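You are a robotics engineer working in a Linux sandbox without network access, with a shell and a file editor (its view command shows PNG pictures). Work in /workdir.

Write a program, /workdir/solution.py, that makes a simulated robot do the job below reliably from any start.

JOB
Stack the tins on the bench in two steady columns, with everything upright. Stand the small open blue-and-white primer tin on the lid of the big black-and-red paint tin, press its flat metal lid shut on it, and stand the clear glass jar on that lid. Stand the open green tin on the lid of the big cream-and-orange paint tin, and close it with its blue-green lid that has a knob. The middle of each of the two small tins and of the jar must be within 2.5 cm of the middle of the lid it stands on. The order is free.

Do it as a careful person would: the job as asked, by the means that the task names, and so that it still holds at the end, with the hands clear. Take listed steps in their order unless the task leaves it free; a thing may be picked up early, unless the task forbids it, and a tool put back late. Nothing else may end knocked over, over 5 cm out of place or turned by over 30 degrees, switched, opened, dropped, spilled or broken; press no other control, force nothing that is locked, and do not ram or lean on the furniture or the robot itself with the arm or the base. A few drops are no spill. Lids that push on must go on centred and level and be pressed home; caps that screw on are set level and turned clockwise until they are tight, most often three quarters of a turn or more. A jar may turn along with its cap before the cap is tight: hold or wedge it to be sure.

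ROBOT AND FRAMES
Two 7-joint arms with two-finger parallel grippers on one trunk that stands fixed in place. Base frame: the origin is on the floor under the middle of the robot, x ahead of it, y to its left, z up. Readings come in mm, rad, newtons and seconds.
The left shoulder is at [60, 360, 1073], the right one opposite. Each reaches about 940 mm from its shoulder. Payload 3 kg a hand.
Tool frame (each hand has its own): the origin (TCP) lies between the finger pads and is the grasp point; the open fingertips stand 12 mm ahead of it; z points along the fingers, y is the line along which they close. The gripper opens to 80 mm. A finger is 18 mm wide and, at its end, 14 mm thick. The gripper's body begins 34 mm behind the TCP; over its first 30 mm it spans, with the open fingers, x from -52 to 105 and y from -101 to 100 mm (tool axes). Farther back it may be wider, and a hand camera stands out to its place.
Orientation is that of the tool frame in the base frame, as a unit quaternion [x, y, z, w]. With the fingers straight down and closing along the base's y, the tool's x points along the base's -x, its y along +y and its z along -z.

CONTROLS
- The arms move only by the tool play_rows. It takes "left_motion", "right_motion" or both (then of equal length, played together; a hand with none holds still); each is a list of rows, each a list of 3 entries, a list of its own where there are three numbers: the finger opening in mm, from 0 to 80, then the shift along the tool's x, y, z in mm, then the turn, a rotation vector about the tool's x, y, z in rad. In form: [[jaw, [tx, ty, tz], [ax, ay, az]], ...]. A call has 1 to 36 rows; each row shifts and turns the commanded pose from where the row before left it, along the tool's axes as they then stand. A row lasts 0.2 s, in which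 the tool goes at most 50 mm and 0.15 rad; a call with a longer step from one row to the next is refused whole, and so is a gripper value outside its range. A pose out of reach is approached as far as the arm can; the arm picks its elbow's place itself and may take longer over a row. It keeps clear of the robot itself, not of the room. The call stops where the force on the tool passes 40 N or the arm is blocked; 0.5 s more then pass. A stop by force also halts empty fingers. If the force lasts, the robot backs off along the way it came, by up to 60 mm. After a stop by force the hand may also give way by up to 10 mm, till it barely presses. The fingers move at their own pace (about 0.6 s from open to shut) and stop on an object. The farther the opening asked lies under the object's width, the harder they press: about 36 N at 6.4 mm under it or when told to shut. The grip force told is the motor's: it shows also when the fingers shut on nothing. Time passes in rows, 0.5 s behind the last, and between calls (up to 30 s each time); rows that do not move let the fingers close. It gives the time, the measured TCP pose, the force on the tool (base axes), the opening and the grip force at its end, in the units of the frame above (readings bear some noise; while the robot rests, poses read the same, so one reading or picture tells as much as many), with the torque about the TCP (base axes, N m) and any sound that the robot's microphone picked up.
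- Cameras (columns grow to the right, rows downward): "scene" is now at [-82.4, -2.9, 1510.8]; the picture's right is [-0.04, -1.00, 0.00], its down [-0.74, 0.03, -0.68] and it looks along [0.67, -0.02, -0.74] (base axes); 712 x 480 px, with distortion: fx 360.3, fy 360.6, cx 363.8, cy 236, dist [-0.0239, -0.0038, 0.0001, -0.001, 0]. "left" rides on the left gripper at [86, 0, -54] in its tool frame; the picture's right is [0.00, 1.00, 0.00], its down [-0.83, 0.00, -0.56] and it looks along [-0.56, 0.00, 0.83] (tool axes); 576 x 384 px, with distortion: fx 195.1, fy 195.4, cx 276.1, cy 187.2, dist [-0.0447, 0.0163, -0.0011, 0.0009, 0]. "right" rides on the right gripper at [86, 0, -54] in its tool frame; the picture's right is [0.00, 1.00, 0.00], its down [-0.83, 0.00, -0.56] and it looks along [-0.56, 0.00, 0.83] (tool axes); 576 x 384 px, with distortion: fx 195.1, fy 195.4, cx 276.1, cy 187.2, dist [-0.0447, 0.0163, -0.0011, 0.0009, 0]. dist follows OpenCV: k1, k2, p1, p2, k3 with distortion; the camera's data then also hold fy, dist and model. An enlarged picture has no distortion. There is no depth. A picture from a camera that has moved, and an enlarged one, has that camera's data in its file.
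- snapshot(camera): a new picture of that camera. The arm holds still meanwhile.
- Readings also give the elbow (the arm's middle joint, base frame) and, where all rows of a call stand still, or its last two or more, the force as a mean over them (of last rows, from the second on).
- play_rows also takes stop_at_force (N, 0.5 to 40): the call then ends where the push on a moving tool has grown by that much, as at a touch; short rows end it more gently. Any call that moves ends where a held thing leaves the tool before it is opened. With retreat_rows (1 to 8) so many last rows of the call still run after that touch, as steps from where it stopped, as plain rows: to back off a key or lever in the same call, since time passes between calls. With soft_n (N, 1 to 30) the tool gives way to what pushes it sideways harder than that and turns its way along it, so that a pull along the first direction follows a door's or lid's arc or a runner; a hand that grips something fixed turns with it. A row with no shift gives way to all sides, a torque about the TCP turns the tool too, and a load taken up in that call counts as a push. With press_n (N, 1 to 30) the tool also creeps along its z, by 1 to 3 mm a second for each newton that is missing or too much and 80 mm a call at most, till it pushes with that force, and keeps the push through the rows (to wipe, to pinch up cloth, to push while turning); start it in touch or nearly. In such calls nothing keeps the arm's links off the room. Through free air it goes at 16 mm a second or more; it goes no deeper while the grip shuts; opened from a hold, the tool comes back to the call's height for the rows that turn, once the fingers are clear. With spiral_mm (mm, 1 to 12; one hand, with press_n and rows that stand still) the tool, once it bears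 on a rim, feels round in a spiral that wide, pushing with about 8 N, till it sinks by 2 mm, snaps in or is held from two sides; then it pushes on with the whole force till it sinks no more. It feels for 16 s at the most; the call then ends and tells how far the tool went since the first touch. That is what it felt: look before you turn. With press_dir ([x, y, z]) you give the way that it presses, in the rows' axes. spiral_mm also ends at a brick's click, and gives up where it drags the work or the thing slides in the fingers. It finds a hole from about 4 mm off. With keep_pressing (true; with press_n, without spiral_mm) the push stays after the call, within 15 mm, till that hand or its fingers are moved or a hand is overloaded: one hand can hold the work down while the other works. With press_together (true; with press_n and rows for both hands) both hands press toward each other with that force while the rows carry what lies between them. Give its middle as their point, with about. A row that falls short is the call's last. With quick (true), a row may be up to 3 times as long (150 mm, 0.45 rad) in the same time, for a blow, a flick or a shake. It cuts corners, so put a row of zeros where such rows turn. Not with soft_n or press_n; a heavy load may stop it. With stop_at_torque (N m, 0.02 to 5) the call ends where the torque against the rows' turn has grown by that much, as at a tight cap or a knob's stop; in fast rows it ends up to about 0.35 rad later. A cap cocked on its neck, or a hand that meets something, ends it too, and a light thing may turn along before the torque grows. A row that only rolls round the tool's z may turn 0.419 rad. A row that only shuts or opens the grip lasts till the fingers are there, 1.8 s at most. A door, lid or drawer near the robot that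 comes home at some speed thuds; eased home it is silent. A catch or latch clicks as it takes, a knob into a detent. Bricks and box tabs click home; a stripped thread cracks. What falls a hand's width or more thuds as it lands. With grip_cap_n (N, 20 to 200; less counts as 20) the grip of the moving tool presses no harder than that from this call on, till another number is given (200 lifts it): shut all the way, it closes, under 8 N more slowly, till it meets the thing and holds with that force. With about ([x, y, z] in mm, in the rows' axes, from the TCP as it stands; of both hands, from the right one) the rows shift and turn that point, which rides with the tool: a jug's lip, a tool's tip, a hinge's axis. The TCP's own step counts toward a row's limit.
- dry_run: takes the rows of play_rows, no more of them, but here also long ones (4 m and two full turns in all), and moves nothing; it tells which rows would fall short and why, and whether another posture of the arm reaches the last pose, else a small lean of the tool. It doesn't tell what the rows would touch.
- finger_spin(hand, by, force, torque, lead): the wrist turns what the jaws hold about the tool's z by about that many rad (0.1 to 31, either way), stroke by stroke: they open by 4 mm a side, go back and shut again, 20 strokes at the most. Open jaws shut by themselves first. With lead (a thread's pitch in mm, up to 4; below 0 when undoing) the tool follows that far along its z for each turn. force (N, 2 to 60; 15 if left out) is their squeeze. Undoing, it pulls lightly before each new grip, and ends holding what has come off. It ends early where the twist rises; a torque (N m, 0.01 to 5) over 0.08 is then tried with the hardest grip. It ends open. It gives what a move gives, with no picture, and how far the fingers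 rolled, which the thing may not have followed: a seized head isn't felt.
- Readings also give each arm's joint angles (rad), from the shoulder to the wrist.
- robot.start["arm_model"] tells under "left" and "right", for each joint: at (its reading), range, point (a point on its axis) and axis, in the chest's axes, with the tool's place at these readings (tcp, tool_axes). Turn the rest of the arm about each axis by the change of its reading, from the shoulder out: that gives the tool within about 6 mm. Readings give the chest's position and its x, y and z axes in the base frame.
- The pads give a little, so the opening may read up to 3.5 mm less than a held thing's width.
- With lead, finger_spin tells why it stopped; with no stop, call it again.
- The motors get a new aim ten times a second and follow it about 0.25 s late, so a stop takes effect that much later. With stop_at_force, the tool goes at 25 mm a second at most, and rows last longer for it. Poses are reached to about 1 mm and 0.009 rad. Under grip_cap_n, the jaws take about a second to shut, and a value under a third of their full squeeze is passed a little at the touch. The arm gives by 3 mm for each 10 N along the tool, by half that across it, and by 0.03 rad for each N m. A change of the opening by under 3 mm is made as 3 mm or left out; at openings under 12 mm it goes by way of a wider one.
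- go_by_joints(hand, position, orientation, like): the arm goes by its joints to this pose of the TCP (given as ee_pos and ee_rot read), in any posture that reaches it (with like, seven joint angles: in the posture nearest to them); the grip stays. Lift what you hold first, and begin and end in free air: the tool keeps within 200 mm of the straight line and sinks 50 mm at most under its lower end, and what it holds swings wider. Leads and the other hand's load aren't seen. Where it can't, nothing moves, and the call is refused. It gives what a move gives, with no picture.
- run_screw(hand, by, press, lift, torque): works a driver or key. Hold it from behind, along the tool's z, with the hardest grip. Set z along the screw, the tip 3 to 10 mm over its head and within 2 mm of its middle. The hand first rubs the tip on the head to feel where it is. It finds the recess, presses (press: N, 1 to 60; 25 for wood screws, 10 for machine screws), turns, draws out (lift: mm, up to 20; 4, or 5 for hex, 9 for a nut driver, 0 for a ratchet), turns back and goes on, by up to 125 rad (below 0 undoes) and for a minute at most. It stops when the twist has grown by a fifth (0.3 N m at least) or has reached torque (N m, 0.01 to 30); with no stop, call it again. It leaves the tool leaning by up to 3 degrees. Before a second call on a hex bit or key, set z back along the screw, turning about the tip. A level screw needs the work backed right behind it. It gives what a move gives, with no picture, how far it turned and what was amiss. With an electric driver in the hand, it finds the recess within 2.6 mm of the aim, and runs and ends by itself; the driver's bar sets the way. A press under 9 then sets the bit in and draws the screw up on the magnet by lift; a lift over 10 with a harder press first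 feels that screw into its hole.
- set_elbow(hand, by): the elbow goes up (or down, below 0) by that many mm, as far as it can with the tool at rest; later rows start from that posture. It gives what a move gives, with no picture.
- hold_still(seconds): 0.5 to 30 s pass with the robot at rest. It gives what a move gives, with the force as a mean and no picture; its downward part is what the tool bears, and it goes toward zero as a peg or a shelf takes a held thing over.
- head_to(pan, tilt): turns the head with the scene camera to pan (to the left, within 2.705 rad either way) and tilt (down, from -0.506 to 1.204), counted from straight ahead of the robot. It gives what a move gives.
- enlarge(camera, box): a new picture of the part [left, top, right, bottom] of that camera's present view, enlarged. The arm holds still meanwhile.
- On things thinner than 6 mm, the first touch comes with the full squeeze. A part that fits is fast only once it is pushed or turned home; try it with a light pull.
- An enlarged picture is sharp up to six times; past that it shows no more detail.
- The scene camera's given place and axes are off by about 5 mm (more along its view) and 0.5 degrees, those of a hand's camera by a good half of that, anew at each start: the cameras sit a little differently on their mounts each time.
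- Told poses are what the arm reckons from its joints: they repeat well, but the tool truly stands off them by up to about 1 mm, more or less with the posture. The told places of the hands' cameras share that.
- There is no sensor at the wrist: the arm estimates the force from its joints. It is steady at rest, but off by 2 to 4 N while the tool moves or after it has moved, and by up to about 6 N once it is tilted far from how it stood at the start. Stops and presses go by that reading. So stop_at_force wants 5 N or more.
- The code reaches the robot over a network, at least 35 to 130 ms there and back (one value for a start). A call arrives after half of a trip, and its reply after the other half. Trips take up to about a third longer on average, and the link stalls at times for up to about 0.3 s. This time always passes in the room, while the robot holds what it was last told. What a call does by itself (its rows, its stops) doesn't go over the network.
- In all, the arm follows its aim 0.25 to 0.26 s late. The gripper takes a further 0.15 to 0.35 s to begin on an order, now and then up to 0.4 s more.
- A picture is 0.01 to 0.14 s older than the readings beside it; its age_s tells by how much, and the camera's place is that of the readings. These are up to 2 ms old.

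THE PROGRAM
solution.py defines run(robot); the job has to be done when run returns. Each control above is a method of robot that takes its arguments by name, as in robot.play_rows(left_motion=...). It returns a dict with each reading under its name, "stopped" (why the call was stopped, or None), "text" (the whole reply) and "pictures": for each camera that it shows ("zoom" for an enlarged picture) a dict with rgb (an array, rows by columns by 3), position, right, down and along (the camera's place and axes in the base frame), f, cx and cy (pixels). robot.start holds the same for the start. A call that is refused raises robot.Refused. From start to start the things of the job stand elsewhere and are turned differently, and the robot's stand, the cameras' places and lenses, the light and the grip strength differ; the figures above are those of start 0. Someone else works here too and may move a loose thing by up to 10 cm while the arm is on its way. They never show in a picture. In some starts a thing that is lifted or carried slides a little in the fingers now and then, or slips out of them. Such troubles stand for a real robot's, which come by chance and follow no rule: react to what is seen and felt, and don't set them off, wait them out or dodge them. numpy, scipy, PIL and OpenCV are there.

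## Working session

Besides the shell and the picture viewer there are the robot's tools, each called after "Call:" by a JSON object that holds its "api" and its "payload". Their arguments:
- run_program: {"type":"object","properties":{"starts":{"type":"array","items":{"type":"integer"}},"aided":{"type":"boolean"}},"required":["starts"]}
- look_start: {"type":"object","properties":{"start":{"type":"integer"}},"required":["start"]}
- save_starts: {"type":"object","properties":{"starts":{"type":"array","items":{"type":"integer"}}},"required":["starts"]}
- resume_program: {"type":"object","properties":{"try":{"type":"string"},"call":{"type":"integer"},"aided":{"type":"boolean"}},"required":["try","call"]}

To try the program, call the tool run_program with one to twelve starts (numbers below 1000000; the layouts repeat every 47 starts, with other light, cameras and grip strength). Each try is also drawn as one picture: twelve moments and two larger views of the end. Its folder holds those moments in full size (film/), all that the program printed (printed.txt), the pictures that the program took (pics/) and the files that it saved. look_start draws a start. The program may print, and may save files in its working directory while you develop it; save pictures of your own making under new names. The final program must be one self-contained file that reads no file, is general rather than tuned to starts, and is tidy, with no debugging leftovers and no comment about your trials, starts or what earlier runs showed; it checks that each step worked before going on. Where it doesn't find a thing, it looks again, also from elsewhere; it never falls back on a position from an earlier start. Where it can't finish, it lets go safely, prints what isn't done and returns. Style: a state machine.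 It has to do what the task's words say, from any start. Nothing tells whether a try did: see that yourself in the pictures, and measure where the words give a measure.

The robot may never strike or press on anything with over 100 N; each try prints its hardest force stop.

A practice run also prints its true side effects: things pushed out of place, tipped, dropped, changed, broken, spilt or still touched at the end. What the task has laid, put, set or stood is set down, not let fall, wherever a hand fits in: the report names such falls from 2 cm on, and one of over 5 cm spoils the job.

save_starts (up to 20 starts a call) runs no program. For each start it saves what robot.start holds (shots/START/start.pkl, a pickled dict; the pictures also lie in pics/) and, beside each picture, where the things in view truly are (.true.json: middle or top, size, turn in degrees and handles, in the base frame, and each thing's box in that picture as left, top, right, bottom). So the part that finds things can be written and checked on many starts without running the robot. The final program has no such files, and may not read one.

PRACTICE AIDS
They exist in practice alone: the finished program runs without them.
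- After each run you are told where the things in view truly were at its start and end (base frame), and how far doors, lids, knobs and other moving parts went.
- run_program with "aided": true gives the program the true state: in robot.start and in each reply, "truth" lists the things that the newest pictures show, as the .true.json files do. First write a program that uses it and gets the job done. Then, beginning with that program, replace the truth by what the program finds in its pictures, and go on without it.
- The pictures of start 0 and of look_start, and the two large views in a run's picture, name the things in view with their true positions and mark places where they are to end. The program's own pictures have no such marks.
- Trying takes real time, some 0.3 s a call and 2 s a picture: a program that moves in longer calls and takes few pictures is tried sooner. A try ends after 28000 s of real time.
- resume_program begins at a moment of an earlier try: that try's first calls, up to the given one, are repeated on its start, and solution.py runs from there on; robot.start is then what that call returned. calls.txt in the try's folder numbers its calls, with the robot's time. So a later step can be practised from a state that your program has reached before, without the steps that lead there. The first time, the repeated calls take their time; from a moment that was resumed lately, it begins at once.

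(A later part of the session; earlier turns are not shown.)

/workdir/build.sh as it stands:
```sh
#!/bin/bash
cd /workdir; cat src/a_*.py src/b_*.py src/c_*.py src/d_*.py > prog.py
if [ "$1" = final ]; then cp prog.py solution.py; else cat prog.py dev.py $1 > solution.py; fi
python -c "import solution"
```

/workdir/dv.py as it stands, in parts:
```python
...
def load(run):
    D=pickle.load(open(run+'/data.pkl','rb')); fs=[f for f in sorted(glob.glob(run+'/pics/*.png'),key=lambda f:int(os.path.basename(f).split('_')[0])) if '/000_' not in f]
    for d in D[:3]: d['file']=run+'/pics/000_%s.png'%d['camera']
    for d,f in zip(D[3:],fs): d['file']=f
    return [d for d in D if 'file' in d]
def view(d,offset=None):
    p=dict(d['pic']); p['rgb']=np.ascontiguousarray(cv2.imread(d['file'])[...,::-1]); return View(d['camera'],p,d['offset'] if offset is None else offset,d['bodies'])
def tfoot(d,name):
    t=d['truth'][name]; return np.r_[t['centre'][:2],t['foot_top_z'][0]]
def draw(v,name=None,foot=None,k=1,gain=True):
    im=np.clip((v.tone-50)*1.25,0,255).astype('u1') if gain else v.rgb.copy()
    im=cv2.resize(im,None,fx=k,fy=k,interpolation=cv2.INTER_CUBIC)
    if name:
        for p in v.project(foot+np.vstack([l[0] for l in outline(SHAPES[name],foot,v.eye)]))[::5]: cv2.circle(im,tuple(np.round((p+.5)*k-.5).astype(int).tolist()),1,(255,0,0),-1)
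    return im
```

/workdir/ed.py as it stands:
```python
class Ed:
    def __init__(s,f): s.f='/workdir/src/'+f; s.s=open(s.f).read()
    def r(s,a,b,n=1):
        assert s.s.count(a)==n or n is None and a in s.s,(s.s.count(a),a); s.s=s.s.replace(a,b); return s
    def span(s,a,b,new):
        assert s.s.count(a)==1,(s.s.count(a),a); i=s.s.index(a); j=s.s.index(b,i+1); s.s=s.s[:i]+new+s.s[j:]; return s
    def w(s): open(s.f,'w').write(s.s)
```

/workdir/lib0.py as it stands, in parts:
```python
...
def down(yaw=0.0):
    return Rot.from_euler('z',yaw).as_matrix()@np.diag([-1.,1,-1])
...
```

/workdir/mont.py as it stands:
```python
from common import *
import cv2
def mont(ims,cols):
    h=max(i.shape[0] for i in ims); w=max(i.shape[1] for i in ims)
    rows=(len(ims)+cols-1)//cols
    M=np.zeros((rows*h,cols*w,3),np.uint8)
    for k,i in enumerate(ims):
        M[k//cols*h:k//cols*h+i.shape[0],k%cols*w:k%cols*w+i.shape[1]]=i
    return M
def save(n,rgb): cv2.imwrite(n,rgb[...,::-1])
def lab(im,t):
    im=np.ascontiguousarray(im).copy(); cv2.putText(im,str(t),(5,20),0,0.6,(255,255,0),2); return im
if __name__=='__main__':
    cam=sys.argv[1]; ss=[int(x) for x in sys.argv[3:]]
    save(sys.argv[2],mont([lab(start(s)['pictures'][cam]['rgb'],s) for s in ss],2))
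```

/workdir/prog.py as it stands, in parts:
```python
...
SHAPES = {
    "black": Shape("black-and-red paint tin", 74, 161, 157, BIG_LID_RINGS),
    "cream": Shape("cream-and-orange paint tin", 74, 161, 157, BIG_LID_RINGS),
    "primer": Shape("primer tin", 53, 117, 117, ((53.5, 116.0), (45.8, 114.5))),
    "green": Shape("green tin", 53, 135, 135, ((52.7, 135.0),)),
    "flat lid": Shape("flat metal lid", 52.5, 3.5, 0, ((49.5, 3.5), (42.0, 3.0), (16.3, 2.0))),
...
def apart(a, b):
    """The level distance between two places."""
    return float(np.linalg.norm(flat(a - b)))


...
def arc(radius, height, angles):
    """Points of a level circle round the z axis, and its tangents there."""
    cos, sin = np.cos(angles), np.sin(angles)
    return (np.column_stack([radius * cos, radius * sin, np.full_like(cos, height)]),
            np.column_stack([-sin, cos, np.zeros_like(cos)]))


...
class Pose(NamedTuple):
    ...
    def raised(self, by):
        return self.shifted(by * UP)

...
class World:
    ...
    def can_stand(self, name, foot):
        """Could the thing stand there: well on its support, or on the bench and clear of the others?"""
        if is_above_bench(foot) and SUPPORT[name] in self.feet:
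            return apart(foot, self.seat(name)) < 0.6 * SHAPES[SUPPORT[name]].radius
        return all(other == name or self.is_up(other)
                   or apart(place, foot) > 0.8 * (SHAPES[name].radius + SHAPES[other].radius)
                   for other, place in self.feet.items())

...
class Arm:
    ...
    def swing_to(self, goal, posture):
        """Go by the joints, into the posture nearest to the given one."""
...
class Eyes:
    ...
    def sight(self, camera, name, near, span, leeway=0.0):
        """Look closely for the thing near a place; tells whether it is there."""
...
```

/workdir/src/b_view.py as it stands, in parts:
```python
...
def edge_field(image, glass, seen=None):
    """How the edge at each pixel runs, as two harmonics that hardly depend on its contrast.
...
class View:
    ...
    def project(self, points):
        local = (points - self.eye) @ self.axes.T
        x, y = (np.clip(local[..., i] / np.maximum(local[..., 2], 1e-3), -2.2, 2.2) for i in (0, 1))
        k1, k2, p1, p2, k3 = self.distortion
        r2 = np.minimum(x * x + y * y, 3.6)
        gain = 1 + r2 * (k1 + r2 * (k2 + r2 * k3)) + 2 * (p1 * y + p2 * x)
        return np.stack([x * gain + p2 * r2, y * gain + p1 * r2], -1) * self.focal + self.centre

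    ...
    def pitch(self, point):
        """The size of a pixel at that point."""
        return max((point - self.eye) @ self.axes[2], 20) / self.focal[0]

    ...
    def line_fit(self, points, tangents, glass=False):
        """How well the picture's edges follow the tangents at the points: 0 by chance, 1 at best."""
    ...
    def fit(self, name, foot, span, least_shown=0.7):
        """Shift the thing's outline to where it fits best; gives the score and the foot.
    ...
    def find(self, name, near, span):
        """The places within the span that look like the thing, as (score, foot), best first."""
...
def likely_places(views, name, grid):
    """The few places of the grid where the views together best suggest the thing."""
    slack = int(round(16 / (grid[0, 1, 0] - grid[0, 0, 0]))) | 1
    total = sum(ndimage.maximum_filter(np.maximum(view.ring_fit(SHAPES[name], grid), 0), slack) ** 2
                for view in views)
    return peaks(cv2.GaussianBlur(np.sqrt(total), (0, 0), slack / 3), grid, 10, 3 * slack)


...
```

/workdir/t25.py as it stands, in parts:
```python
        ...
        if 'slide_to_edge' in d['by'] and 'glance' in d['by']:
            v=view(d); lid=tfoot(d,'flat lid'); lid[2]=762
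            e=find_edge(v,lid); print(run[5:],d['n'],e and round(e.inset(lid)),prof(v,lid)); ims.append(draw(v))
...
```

```bash
cd /workdir && cat > t26.py <<'EOF'
from dv import *
ims=[]
for run in sorted(glob.glob('runs/026_*'))+sorted(glob.glob('runs/022_*'))[:3]:
    for d in load(run):
        if any(f[0]=='jar' and f[1][2]>900 for f in d['finds']):
            v=view(d); f=tfoot(d,'jar'); im=draw(v)
            for h in (4,109.5):
                for p in v.project(f+arc(36.8,h,np.linspace(0,6.28,12))[0]): cv2.circle(im,tuple(np.round(p).astype(int).tolist()),1,(255,0,0),-1)
            ims.append(im); print(run,im.shape); break
ims=[cv2.resize(i,(576,384)) for i in ims]
cv2.imwrite('v/jarup.png',np.vstack([np.hstack(ims[i:i+3]) for i in (0,3,6)])[...,::-1])
EOF
python t26.py
```

```text
runs/026_start2 (384, 576, 3)
runs/026_start28 (384, 576, 3)
runs/026_start30 (384, 576, 3)
runs/026_start34 (384, 576, 3)
runs/026_start43 (384, 576, 3)
runs/026_start7 (384, 576, 3)
runs/022_start31 (384, 576, 3)
runs/022_start38 (384, 576, 3)
runs/022_start4 (384, 576, 3)
```

View /workdir/v/jarup.png

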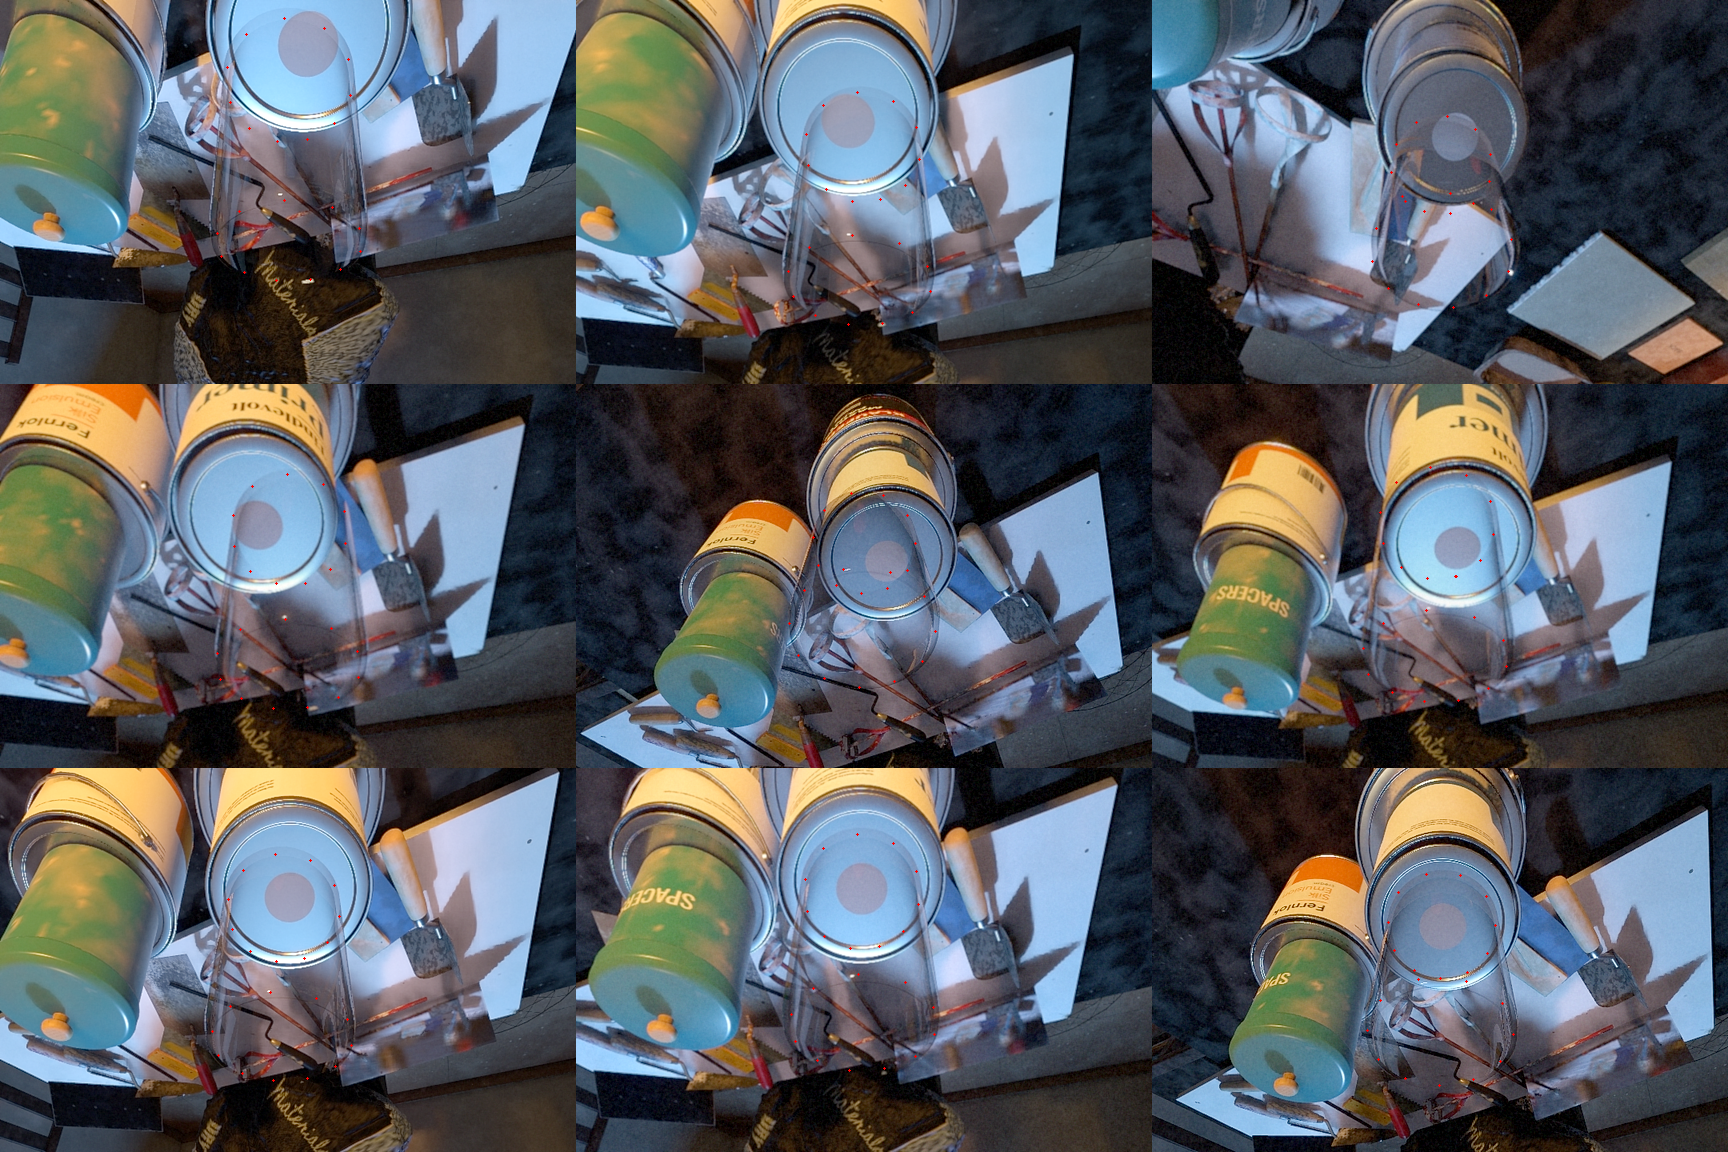

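```bash
cd /workdir && cat > t27.py <<'EOF'
from dv import *
def masked(v,w):
    m=np.ones(v.rgb.shape[:2],'u1')
    for name,foot in v.bodies.items():
        if name=='flat lid':
            for ring in SHAPES[name].rings:
                px=v.project(foot+arc(*ring,np.linspace(0,2*np.pi,60))[0])
                cv2.polylines(m,[px.round().astype(np.int32)],False,0,int(w/v.pitch(foot))+1)
    v.fields[True]=edge_field(v.tone,True,m>0)
for run in sorted(glob.glob('runs/02[46]_*'))+sorted(glob.glob('runs/022_*')):
    try: D=load(run)
    except: continue
    for d in D:
        f=[f for f in d['finds'] if f[0]=='jar' and f[1][2]>900]
        if f and d['camera']!='scene' and d['truth']['jar']['centre'][2]>1000:
            t=tfoot(d,'jar'); out=[]
            for w in (0,4,6):
                v=view(d)
                if w: masked(v,w)
                r=v.find(*f[0]); tt=f[0][1].copy(); tt[:2]=t[:2]
                out.append('T%.2f F%.2f'%(v.fit('jar',tt,4)[0],max([s for s,p in r if apart(p,t)>8]+[0])))
            print(run[5:],d['n'],'off %.0f'%apart(t,tfoot(d,'flat lid')),' | '.join(out))
EOF
python t27.py
```

```text
024_start34 369 off 24 T0.27 F0.23 | T0.24 F0.20 | T0.23 F0.18
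024_start34 388 off 24 T0.33 F0.21 | T0.30 F0.14 | T0.30 F0.10
024_start43 348 off 17 T0.51 F0.34 | T0.37 F0.29 | T0.31 F0.30
026_start2 282 off 22 T0.38 F0.42 | T0.35 F0.24 | T0.32 F0.22
026_start28 278 off 19 T0.44 F0.43 | T0.34 F0.39 | T0.31 F0.37
026_start30 292 off 23 T0.26 F0.36 | T0.22 F0.27 | T0.17 F0.15
026_start34 317 off 21 T0.28 F0.25 | T0.23 F0.18 | T0.22 F0.18
026_start34 322 off 21 T0.24 F0.39 | T0.20 F0.35 | T0.17 F0.24
026_start34 327 off 21 T0.26 F0.33 | T0.26 F0.31 | T0.25 F0.23
026_start34 331 off 21 T0.25 F0.30 | T0.26 F0.29 | T0.25 F0.19
026_start34 354 off 21 T0.33 F0.24 | T0.29 F0.13 | T0.28 F0.11
026_start43 344 off 21 T0.38 F0.48 | T0.30 F0.37 | T0.28 F0.34
026_start7 288 off 20 T0.47 F0.22 | T0.38 F0.18 | T0.34 F0.09
022_start31 240 off 9 T0.57 F0.38 | T0.36 F0.24 | T0.34 F0.19
022_start38 253 off 4 T0.52 F0.00 | T0.34 F0.00 | T0.29 F0.00
022_start4 239 off 1 T0.60 F0.00 | T0.52 F0.00 | T0.41 F0.00
022_start41 257 off 1 T0.67 F0.00 | T0.48 F0.00 | T0.40 F0.00
022_start42 222 off 4 T0.55 F0.00 | T0.42 F0.00 | T0.32 F0.00
022_start44 218 off 1 T0.64 F0.33 | T0.52 F0.15 | T0.47 F0.12
022_start45 220 off 1 T0.50 F0.00 | T0.38 F0.00 | T0.34 F0.00
022_start46 220 off 3 T0.48 F0.00 | T0.36 F0.00 | T0.27 F0.00
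```

```bash
cd /workdir && python - <<'EOF'
from ed import Ed
e=Ed('d_job.py')
e.r('''    SEAT_LEEWAY = {"flat lid": -0.2, "jar": 0.1}    # an open tin's rim looks like a lid; glass is faint
''','')
e.r('''                yield self.eyes.sight(arm.side, name, seat, 60, self.SEAT_LEEWAY.get(name, 0.0))
''','''                leeway = -0.2 if name == "flat lid" else 0.0    # the open tin's rim looks much like it
                yield self.eyes.sight(arm.side, name, seat, 60, leeway)
''')
e.w()
EOF
./build.sh final; awk 'length>108{print FILENAME":"FNR": "length": "$0}' prog.py; python -m pyflakes prog.py 2>&1 | head; python - <<'EOF'
import ast,re,collections
s=open('/workdir/prog.py').read(); t=ast.parse(s)
names=[n.name for n in ast.walk(t) if isinstance(n,(ast.FunctionDef,ast.ClassDef))]+[n.id for n in ast.walk(t) if isinstance(n,ast.Name) and isinstance(n.ctx,ast.Store)]+[a.asname or a.name for n in ast.walk(t) if isinstance(n,(ast.Import,ast.ImportFrom)) for a in n.names]+[n.attr for n in ast.walk(t) if isinstance(n,ast.Attribute) and isinstance(n.ctx,ast.Store)]
print([n for n in sorted(set(names)) if len(re.findall(r'\b%s\b'%n,s))<2])
EOF
wc -l prog.py
```

```text
prog.py:412: 109:                 weight / total * self.line_fit(feet + points, tangents, shape.glass).mean(1).clip(0) ** power
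prog.py:972: 109:         """Lift the held thing just off its support and over the middle; gives the pose to set it down at."""
prog.py:1051: 111:         """Press on the middle of a lid that lies on its tin; if it doesn't snap, centre it and press again."""
prog.py:1146: 114:                 arm.swing_to(before.raised(130), self.LEVEL_POSTURE * (self.MIRROR if side == arm.outward else 1))
prog.py:1275: 111:             places = [place for place in likely_places(views, name, grid) if self.world.can_stand(name, place)]
prog.py:1322: 111:                 for turn, tilt, back, rise in ((0, 15, 70, 0), (-80, 0, 0, 0), (0, -10, 0, 40), (80, 0, 0, 0)):
python3.13: No module named pyflakes
['cap_green', 'finish', 'lay_flat_lid', 'press_flat_lid', 'press_knob_lid', 'recover', 'slide_flat_lid', 'stand_green', 'stand_jar', 'stand_primer', 'survey']
1390 prog.py
```

```bash
cd /workdir && python - <<'EOF'
from ed import Ed
e=Ed('b_view.py')
e.r('''            scores = sum(
                weight / total * self.line_fit(feet + points, tangents, shape.glass).mean(1).clip(0) ** power
                for points, tangents, weight in lines)
''','''            scores = sum(
                weight * self.line_fit(feet + points, tangents, shape.glass).mean(1).clip(0) ** power
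                for points, tangents, weight in lines) / total
''').w()
e=Ed('c_arm.py')
e.r('''"""Calls the robot, and keeps its latest readings and the latest sound of a lid."""''','''"""Calls the robot; keeps its latest readings and whether a lid last snapped shut or popped open."""''').w()
e=Ed('d_job.py')
e.r('''Lift the held thing just off its support and over the middle; gives the pose to set it down at.''','''Lift the held thing just off its support and to the middle; gives the pose to set it down.''')
e.r('''Press on the middle of a lid that lies on its tin; if it doesn't snap, centre it and press again.''','''Press on a lid that lies on its tin; if it doesn't snap, centre it and press again.''')
e.r('''                arm.swing_to(before.raised(130), self.LEVEL_POSTURE * (self.MIRROR if side == arm.outward else 1))
''','''                posture = self.LEVEL_POSTURE * (self.MIRROR if side == arm.outward else 1)
                arm.swing_to(before.raised(130), posture)
''')
e.r('''            places = [place for place in likely_places(views, name, grid) if self.world.can_stand(name, place)]
''','''            places = [foot for foot in likely_places(views, name, grid) if self.world.can_stand(name, foot)]
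''')
e.r('''in ((0, 15, 70, 0), (-80, 0, 0, 0), (0, -10, 0, 40), (80, 0, 0, 0)):''','''in self.CALIBRATION_VIEWS:''')
e.r('''    SUBJECT = {''','''    CALIBRATION_VIEWS = ((0, 15, 70, 0), (-80, 0, 0, 0), (0, -10, 0, 40), (80, 0, 0, 0))
    SUBJECT = {''')
e.w()
EOF
./build.sh final; cp prog.py old/prog_v027.py; md5sum solution.py; grep -n -i -E "truth|open\(|pickle|debug|start [0-9]|trial" solution.py
```

```text
1b439296e4368355a58ecb65d5691339  solution.py
```

Call:
{"api": "run_program", "payload": {"starts": [100,101,102,103,104,105,106,107]}}

```text
start 100: the program ran to its end; ended at 363 s after 222 calls; force stops 0; side effects: none; picture: runs/027_start100/film.png
truly, at the start (base frame, mm): primer tin middle [799.0, 548.0, 820.0], turned 179.0 degrees; lid middle [780.0, 206.0, 921.0], turned -4.0 degrees; lid middle [650.0, 450.0, 764.0], turned -90.0 degrees; brush jar middle [639.0, 83.0, 817.0], turned -170.0 degrees; spacer tin middle [644.0, -181.0, 829.0], turned 163.0 degrees; lid middle [830.0, -50.0, 921.0], turned -90.0 degrees; lid middle [670.0, -350.0, 784.0], turned -90.0 degrees; emulsion tin middle [830.0, -50.0, 840.0], turned -90.0 degrees
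truly, at the end (base frame, mm): primer tin middle [780.0, 203.0, 981.0], turned 152.0 degrees; lid middle [780.0, 206.0, 921.0], turned -4.0 degrees; lid middle [779.0, 204.0, 1042.0], turned -125.0 degrees; brush jar middle [781.0, 203.0, 1098.0], turned 179.0 degrees; spacer tin middle [833.0, -47.0, 990.0], turned -171.0 degrees; lid middle [830.0, -50.0, 921.0], turned -90.0 degrees; lid middle [833.0, -47.0, 1066.0], turned -69.0 degrees
truly, parts that move: dial turns from 0 (shut) to 355 (open) degrees: 0 at the start, 0 to 0 on the way, 0 at the end; fixings drawer slides from 0 (shut) to 330 (open) mm: 0 at the start, 0 to 0 on the way, 0 at the end; safety drawer slides from 0 (shut) to 330 (open) mm: 0 at the start, 0 to 0 on the way, 0 at the end; tiling drawer slides from 0 (shut) to 330 (open) mm: 0 at the start, 0 to 0 on the way, 0 at the end

start 101: the program ran to its end; ended at 380 s after 220 calls; force stops 0; side effects: none; picture: runs/027_start101/film.png
truly, at the start (base frame, mm): primer tin middle [776.0, 322.0, 820.0], turned -155.0 degrees; lid middle [783.0, 80.0, 921.0], turned -18.0 degrees; lid middle [650.0, 350.0, 764.0], turned -90.0 degrees; brush jar middle [682.0, -114.0, 817.0], turned -156.0 degrees; spacer tin middle [635.0, -304.0, 829.0], turned -162.0 degrees; lid middle [830.0, -174.0, 921.0], turned 85.0 degrees; lid middle [670.0, -450.0, 784.0], turned -90.0 degrees
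truly, at the end (base frame, mm): primer tin middle [784.0, 79.0, 981.0], turned -153.0 degrees; lid middle [783.0, 80.0, 921.0], turned -18.0 degrees; lid middle [783.0, 80.0, 1042.0], turned -124.0 degrees; brush jar middle [786.0, 77.0, 1098.0], turned -170.0 degrees; spacer tin middle [831.0, -170.0, 990.0], turned -130.0 degrees; lid middle [830.0, -174.0, 921.0], turned 85.0 degrees; lid middle [831.0, -169.0, 1065.0], turned -68.0 degrees
truly, parts that move: dial turns from 0 (shut) to 355 (open) degrees: 0 at the start, 0 to 0 on the way, 0 at the end; fixings drawer slides from 0 (shut) to 330 (open) mm: 0 at the start, 0 to 0 on the way, 0 at the end; safety drawer slides from 0 (shut) to 330 (open) mm: 0 at the start, 0 to 0 on the way, 0 at the end

start 102: the program ran to its end; ended at 389 s after 233 calls; force stops 0; side effects: none; picture: runs/027_start102/film.png
truly, at the start (base frame, mm): primer tin middle [639.0, 535.0, 820.0], turned 1.0 degrees; lid middle [729.0, 183.0, 921.0], turned -1.0 degrees; lid middle [600.0, 400.0, 764.0], turned -90.0 degrees; brush jar middle [616.0, -66.0, 817.0], turned 95.0 degrees; spacer tin middle [578.0, -222.0, 829.0], turned -22.0 degrees; lid middle [772.0, -119.0, 921.0], turned 62.0 degrees; lid middle [620.0, -400.0, 784.0], turned -90.0 degrees; dial middle [580.0, 160.0, 810.0], turned to 0.0 degrees (shut 0.0, open 355.0); emulsion tin middle [772.0, -119.0, 840.0], turned 62.0 degrees; setting timer middle [580.0, 160.0, 779.0], turned -90.0 degrees
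truly, at the end (base frame, mm): primer tin middle [730.0, 182.0, 981.0], turned -30.0 degrees; lid middle [729.0, 183.0, 921.0], turned -1.0 degrees; lid middle [729.0, 182.0, 1041.0], turned -114.0 degrees; brush jar middle [730.0, 182.0, 1098.0], turned 139.0 degrees; spacer tin middle [773.0, -114.0, 990.0], turned 13.0 degrees; lid middle [772.0, -119.0, 921.0], turned 62.0 degrees; lid middle [772.0, -114.0, 1065.0], turned -67.0 degrees
truly, parts that move: dial turns from 0 (shut) to 355 (open) degrees: 0 at the start, 0 to 0 on the way, 0 at the end; fixings drawer slides from 0 (shut) to 330 (open) mm: 0 at the start, 0 to 0 on the way, 0 at the end; safety drawer slides from 0 (shut) to 330 (open) mm: 0 at the start, 0 to 0 on the way, 0 at the end; tiling drawer slides from 0 (shut) to 330 (open) mm: 0 at the start, 0 to 0 on the way, 0 at the end

start 103: the program ran to its end; ended at 366 s after 219 calls; force stops 0; side effects: none; picture: runs/027_start103/film.png
truly, at the start (base frame, mm): primer tin middle [621.0, 512.0, 820.0], turned 88.0 degrees; lid middle [736.0, 269.0, 921.0], turned 85.0 degrees; lid middle [600.0, 400.0, 764.0], turned -90.0 degrees; brush jar middle [567.0, 57.0, 817.0], turned -35.0 degrees; spacer tin middle [612.0, -235.0, 829.0], turned 104.0 degrees; lid middle [745.0, -65.0, 921.0], turned 0.0 degrees; lid middle [620.0, -400.0, 784.0], turned -90.0 degrees; dial middle [580.0, 160.0, 810.0], turned to 0.0 degrees (shut 0.0, open 355.0); masonry paint tin middle [736.0, 269.0, 840.0], turned 85.0 degrees
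truly, at the end (base frame, mm): primer tin middle [737.0, 270.0, 981.0], turned 65.0 degrees; lid middle [736.0, 269.0, 921.0], turned 85.0 degrees; lid middle [736.0, 270.0, 1041.0], turned -106.0 degrees; brush jar middle [736.0, 272.0, 1098.0], turned -14.0 degrees; spacer tin middle [746.0, -70.0, 990.0], turned 92.0 degrees; lid middle [745.0, -65.0, 921.0], turned 0.0 degrees; lid middle [746.0, -70.0, 1065.0], turned -64.0 degrees
truly, parts that move: dial turns from 0 (shut) to 355 (open) degrees: 0 at the start, 0 to 0 on the way, 0 at the end; fixings drawer slides from 0 (shut) to 330 (open) mm: 0 at the start, 0 to 0 on the way, 0 at the end; safety drawer slides from 0 (shut) to 330 (open) mm: 0 at the start, 0 to 0 on the way, 0 at the end; tiling drawer slides from 0 (shut) to 330 (open) mm: 0 at the start, 0 to 0 on the way, 0 at the end

start 104: the program ran to its end; ended at 403 s after 230 calls; force stops 0; side effects: none; picture: runs/027_start104/film.png
truly, at the start (base frame, mm): primer tin middle [615.0, 473.0, 820.0], turned 12.0 degrees; lid middle [620.0, 100.0, 921.0], turned -17.0 degrees; lid middle [500.0, 300.0, 764.0], turned -90.0 degrees; brush jar middle [537.0, -164.0, 817.0], turned -119.0 degrees; spacer tin middle [496.0, -316.0, 829.0], turned 39.0 degrees; lid middle [680.0, -200.0, 921.0], turned -90.0 degrees; lid middle [520.0, -500.0, 784.0], turned -90.0 degrees; emulsion tin middle [680.0, -200.0, 840.0], turned -90.0 degrees; masonry paint tin middle [620.0, 100.0, 840.0], turned -17.0 degrees; dial middle [480.0, 60.0, 810.0], turned to 0.0 degrees (shut 0.0, open 355.0)
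truly, at the end (base frame, mm): primer tin middle [619.0, 101.0, 981.0], turned -25.0 degrees; lid middle [620.0, 100.0, 921.0], turned -17.0 degrees; lid middle [619.0, 101.0, 1041.0], turned -110.0 degrees; brush jar middle [618.0, 102.0, 1098.0], turned -117.0 degrees; spacer tin middle [681.0, -199.0, 990.0], turned 49.0 degrees; lid middle [680.0, -200.0, 921.0], turned -90.0 degrees; lid middle [682.0, -199.0, 1065.0], turned -59.0 degrees
truly, parts that move: dial turns from 0 (shut) to 355 (open) degrees: 0 at the start, 0 to 0 on the way, 0 at the end; fixings drawer slides from 0 (shut) to 330 (open) mm: 0 at the start, 0 to 0 on the way, 0 at the end; safety drawer slides from 0 (shut) to 330 (open) mm: 0 at the start, 0 to 0 on the way, 0 at the end; tiling drawer slides from 0 (shut) to 330 (open) mm: 0 at the start, 0 to 0 on the way, 0 at the end

start 105: the program ran to its end; ended at 372 s after 222 calls; force stops 0; side effects: none; picture: runs/027_start105/film.png
truly, at the start (base frame, mm): primer tin middle [745.0, 324.0, 820.0], turned -60.0 degrees; lid middle [735.0, 87.0, 921.0], turned -100.0 degrees; lid middle [600.0, 400.0, 764.0], turned -90.0 degrees; brush jar middle [640.0, -134.0, 817.0], turned -176.0 degrees; spacer tin middle [603.0, -257.0, 829.0], turned -21.0 degrees; lid middle [780.0, -100.0, 921.0], turned -90.0 degrees; lid middle [620.0, -400.0, 784.0], turned -90.0 degrees
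truly, at the end (base frame, mm): primer tin middle [735.0, 88.0, 981.0], turned -80.0 degrees; lid middle [735.0, 87.0, 921.0], turned -100.0 degrees; lid middle [734.0, 88.0, 1042.0], turned -120.0 degrees; brush jar middle [734.0, 89.0, 1098.0], turned 156.0 degrees; spacer tin middle [782.0, -100.0, 990.0], turned -33.0 degrees; lid middle [780.0, -100.0, 921.0], turned -90.0 degrees; lid middle [782.0, -100.0, 1065.0], turned -66.0 degrees
truly, parts that move: dial turns from 0 (shut) to 355 (open) degrees: 0 at the start, 0 to 0 on the way, 0 at the end; fixings drawer slides from 0 (shut) to 330 (open) mm: 0 at the start, 0 to 0 on the way, 0 at the end; safety drawer slides from 0 (shut) to 330 (open) mm: 0 at the start, 0 to 0 on the way, 0 at the end

start 106: the program ran to its end; ended at 400 s after 247 calls; force stops 0; side effects: none; picture: runs/027_start106/film.png
truly, at the start (base frame, mm): primer tin middle [794.0, 378.0, 820.0], turned -24.0 degrees; lid middle [783.0, 115.0, 921.0], turned 17.0 degrees; lid middle [650.0, 400.0, 764.0], turned -90.0 degrees; brush jar middle [618.0, -80.0, 817.0], turned 104.0 degrees; spacer tin middle [649.0, -240.0, 829.0], turned -85.0 degrees; lid middle [830.0, -100.0, 921.0], turned -90.0 degrees; lid middle [670.0, -400.0, 784.0], turned -90.0 degrees; dial middle [630.0, 160.0, 810.0], turned to 0.0 degrees (shut 0.0, open 355.0); setting timer middle [630.0, 160.0, 779.0], turned -90.0 degrees
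truly, at the end (base frame, mm): primer tin middle [784.0, 114.0, 981.0], turned -43.0 degrees; lid middle [783.0, 115.0, 921.0], turned 17.0 degrees; lid middle [783.0, 114.0, 1042.0], turned -127.0 degrees; brush jar middle [786.0, 109.0, 1098.0], turned 83.0 degrees; spacer tin middle [834.0, -99.0, 990.0], turned -102.0 degrees; lid middle [830.0, -100.0, 921.0], turned -90.0 degrees; lid middle [835.0, -99.0, 1065.0], turned -68.0 degrees
truly, parts that move: dial turns from 0 (shut) to 355 (open) degrees: 0 at the start, 0 to 0 on the way, 0 at the end; fixings drawer slides from 0 (shut) to 330 (open) mm: 0 at the start, 0 to 0 on the way, 0 at the end; safety drawer slides from 0 (shut) to 330 (open) mm: 0 at the start, 0 to 0 on the way, 0 at the end
STAND_JAR: the glass jar doesn't show where it was

start 107: the program ran to its end; ended at 375 s after 224 calls; force stops 0; side effects: none; picture: runs/027_start107/film.png
truly, at the start (base frame, mm): primer tin middle [699.0, 479.0, 820.0], turned 112.0 degrees; lid middle [780.0, 63.0, 921.0], turned -13.0 degrees; lid middle [650.0, 350.0, 764.0], turned -90.0 degrees; brush jar middle [607.0, -58.0, 817.0], turned 126.0 degrees; spacer tin middle [628.0, -257.0, 829.0], turned -121.0 degrees; lid middle [834.0, -171.0, 921.0], turned 92.0 degrees; lid middle [670.0, -450.0, 784.0], turned -90.0 degrees; dial middle [630.0, 110.0, 810.0], turned to 0.0 degrees (shut 0.0, open 355.0)
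truly, at the end (base frame, mm): primer tin middle [782.0, 65.0, 981.0], turned 101.0 degrees; lid middle [780.0, 63.0, 921.0], turned -13.0 degrees; lid middle [782.0, 65.0, 1041.0], turned -124.0 degrees; brush jar middle [782.0, 66.0, 1098.0], turned 115.0 degrees; spacer tin middle [837.0, -171.0, 990.0], turned -96.0 degrees; lid middle [834.0, -171.0, 921.0], turned 92.0 degrees; lid middle [837.0, -171.0, 1065.0], turned -68.0 degrees
truly, parts that move: dial turns from 0 (shut) to 355 (open) degrees: 0 at the start, 0 to 0 on the way, 0 at the end; fixings drawer slides from 0 (shut) to 330 (open) mm: 0 at the start, 0 to 0 on the way, 0 at the end; safety drawer slides from 0 (shut) to 330 (open) mm: 0 at the start, 0 to 0 on the way, 0 at the end; tiling drawer slides from 0 (shut) to 330 (open) mm: 0 at the start, 0 to 0 on the way, 0 at the end
```

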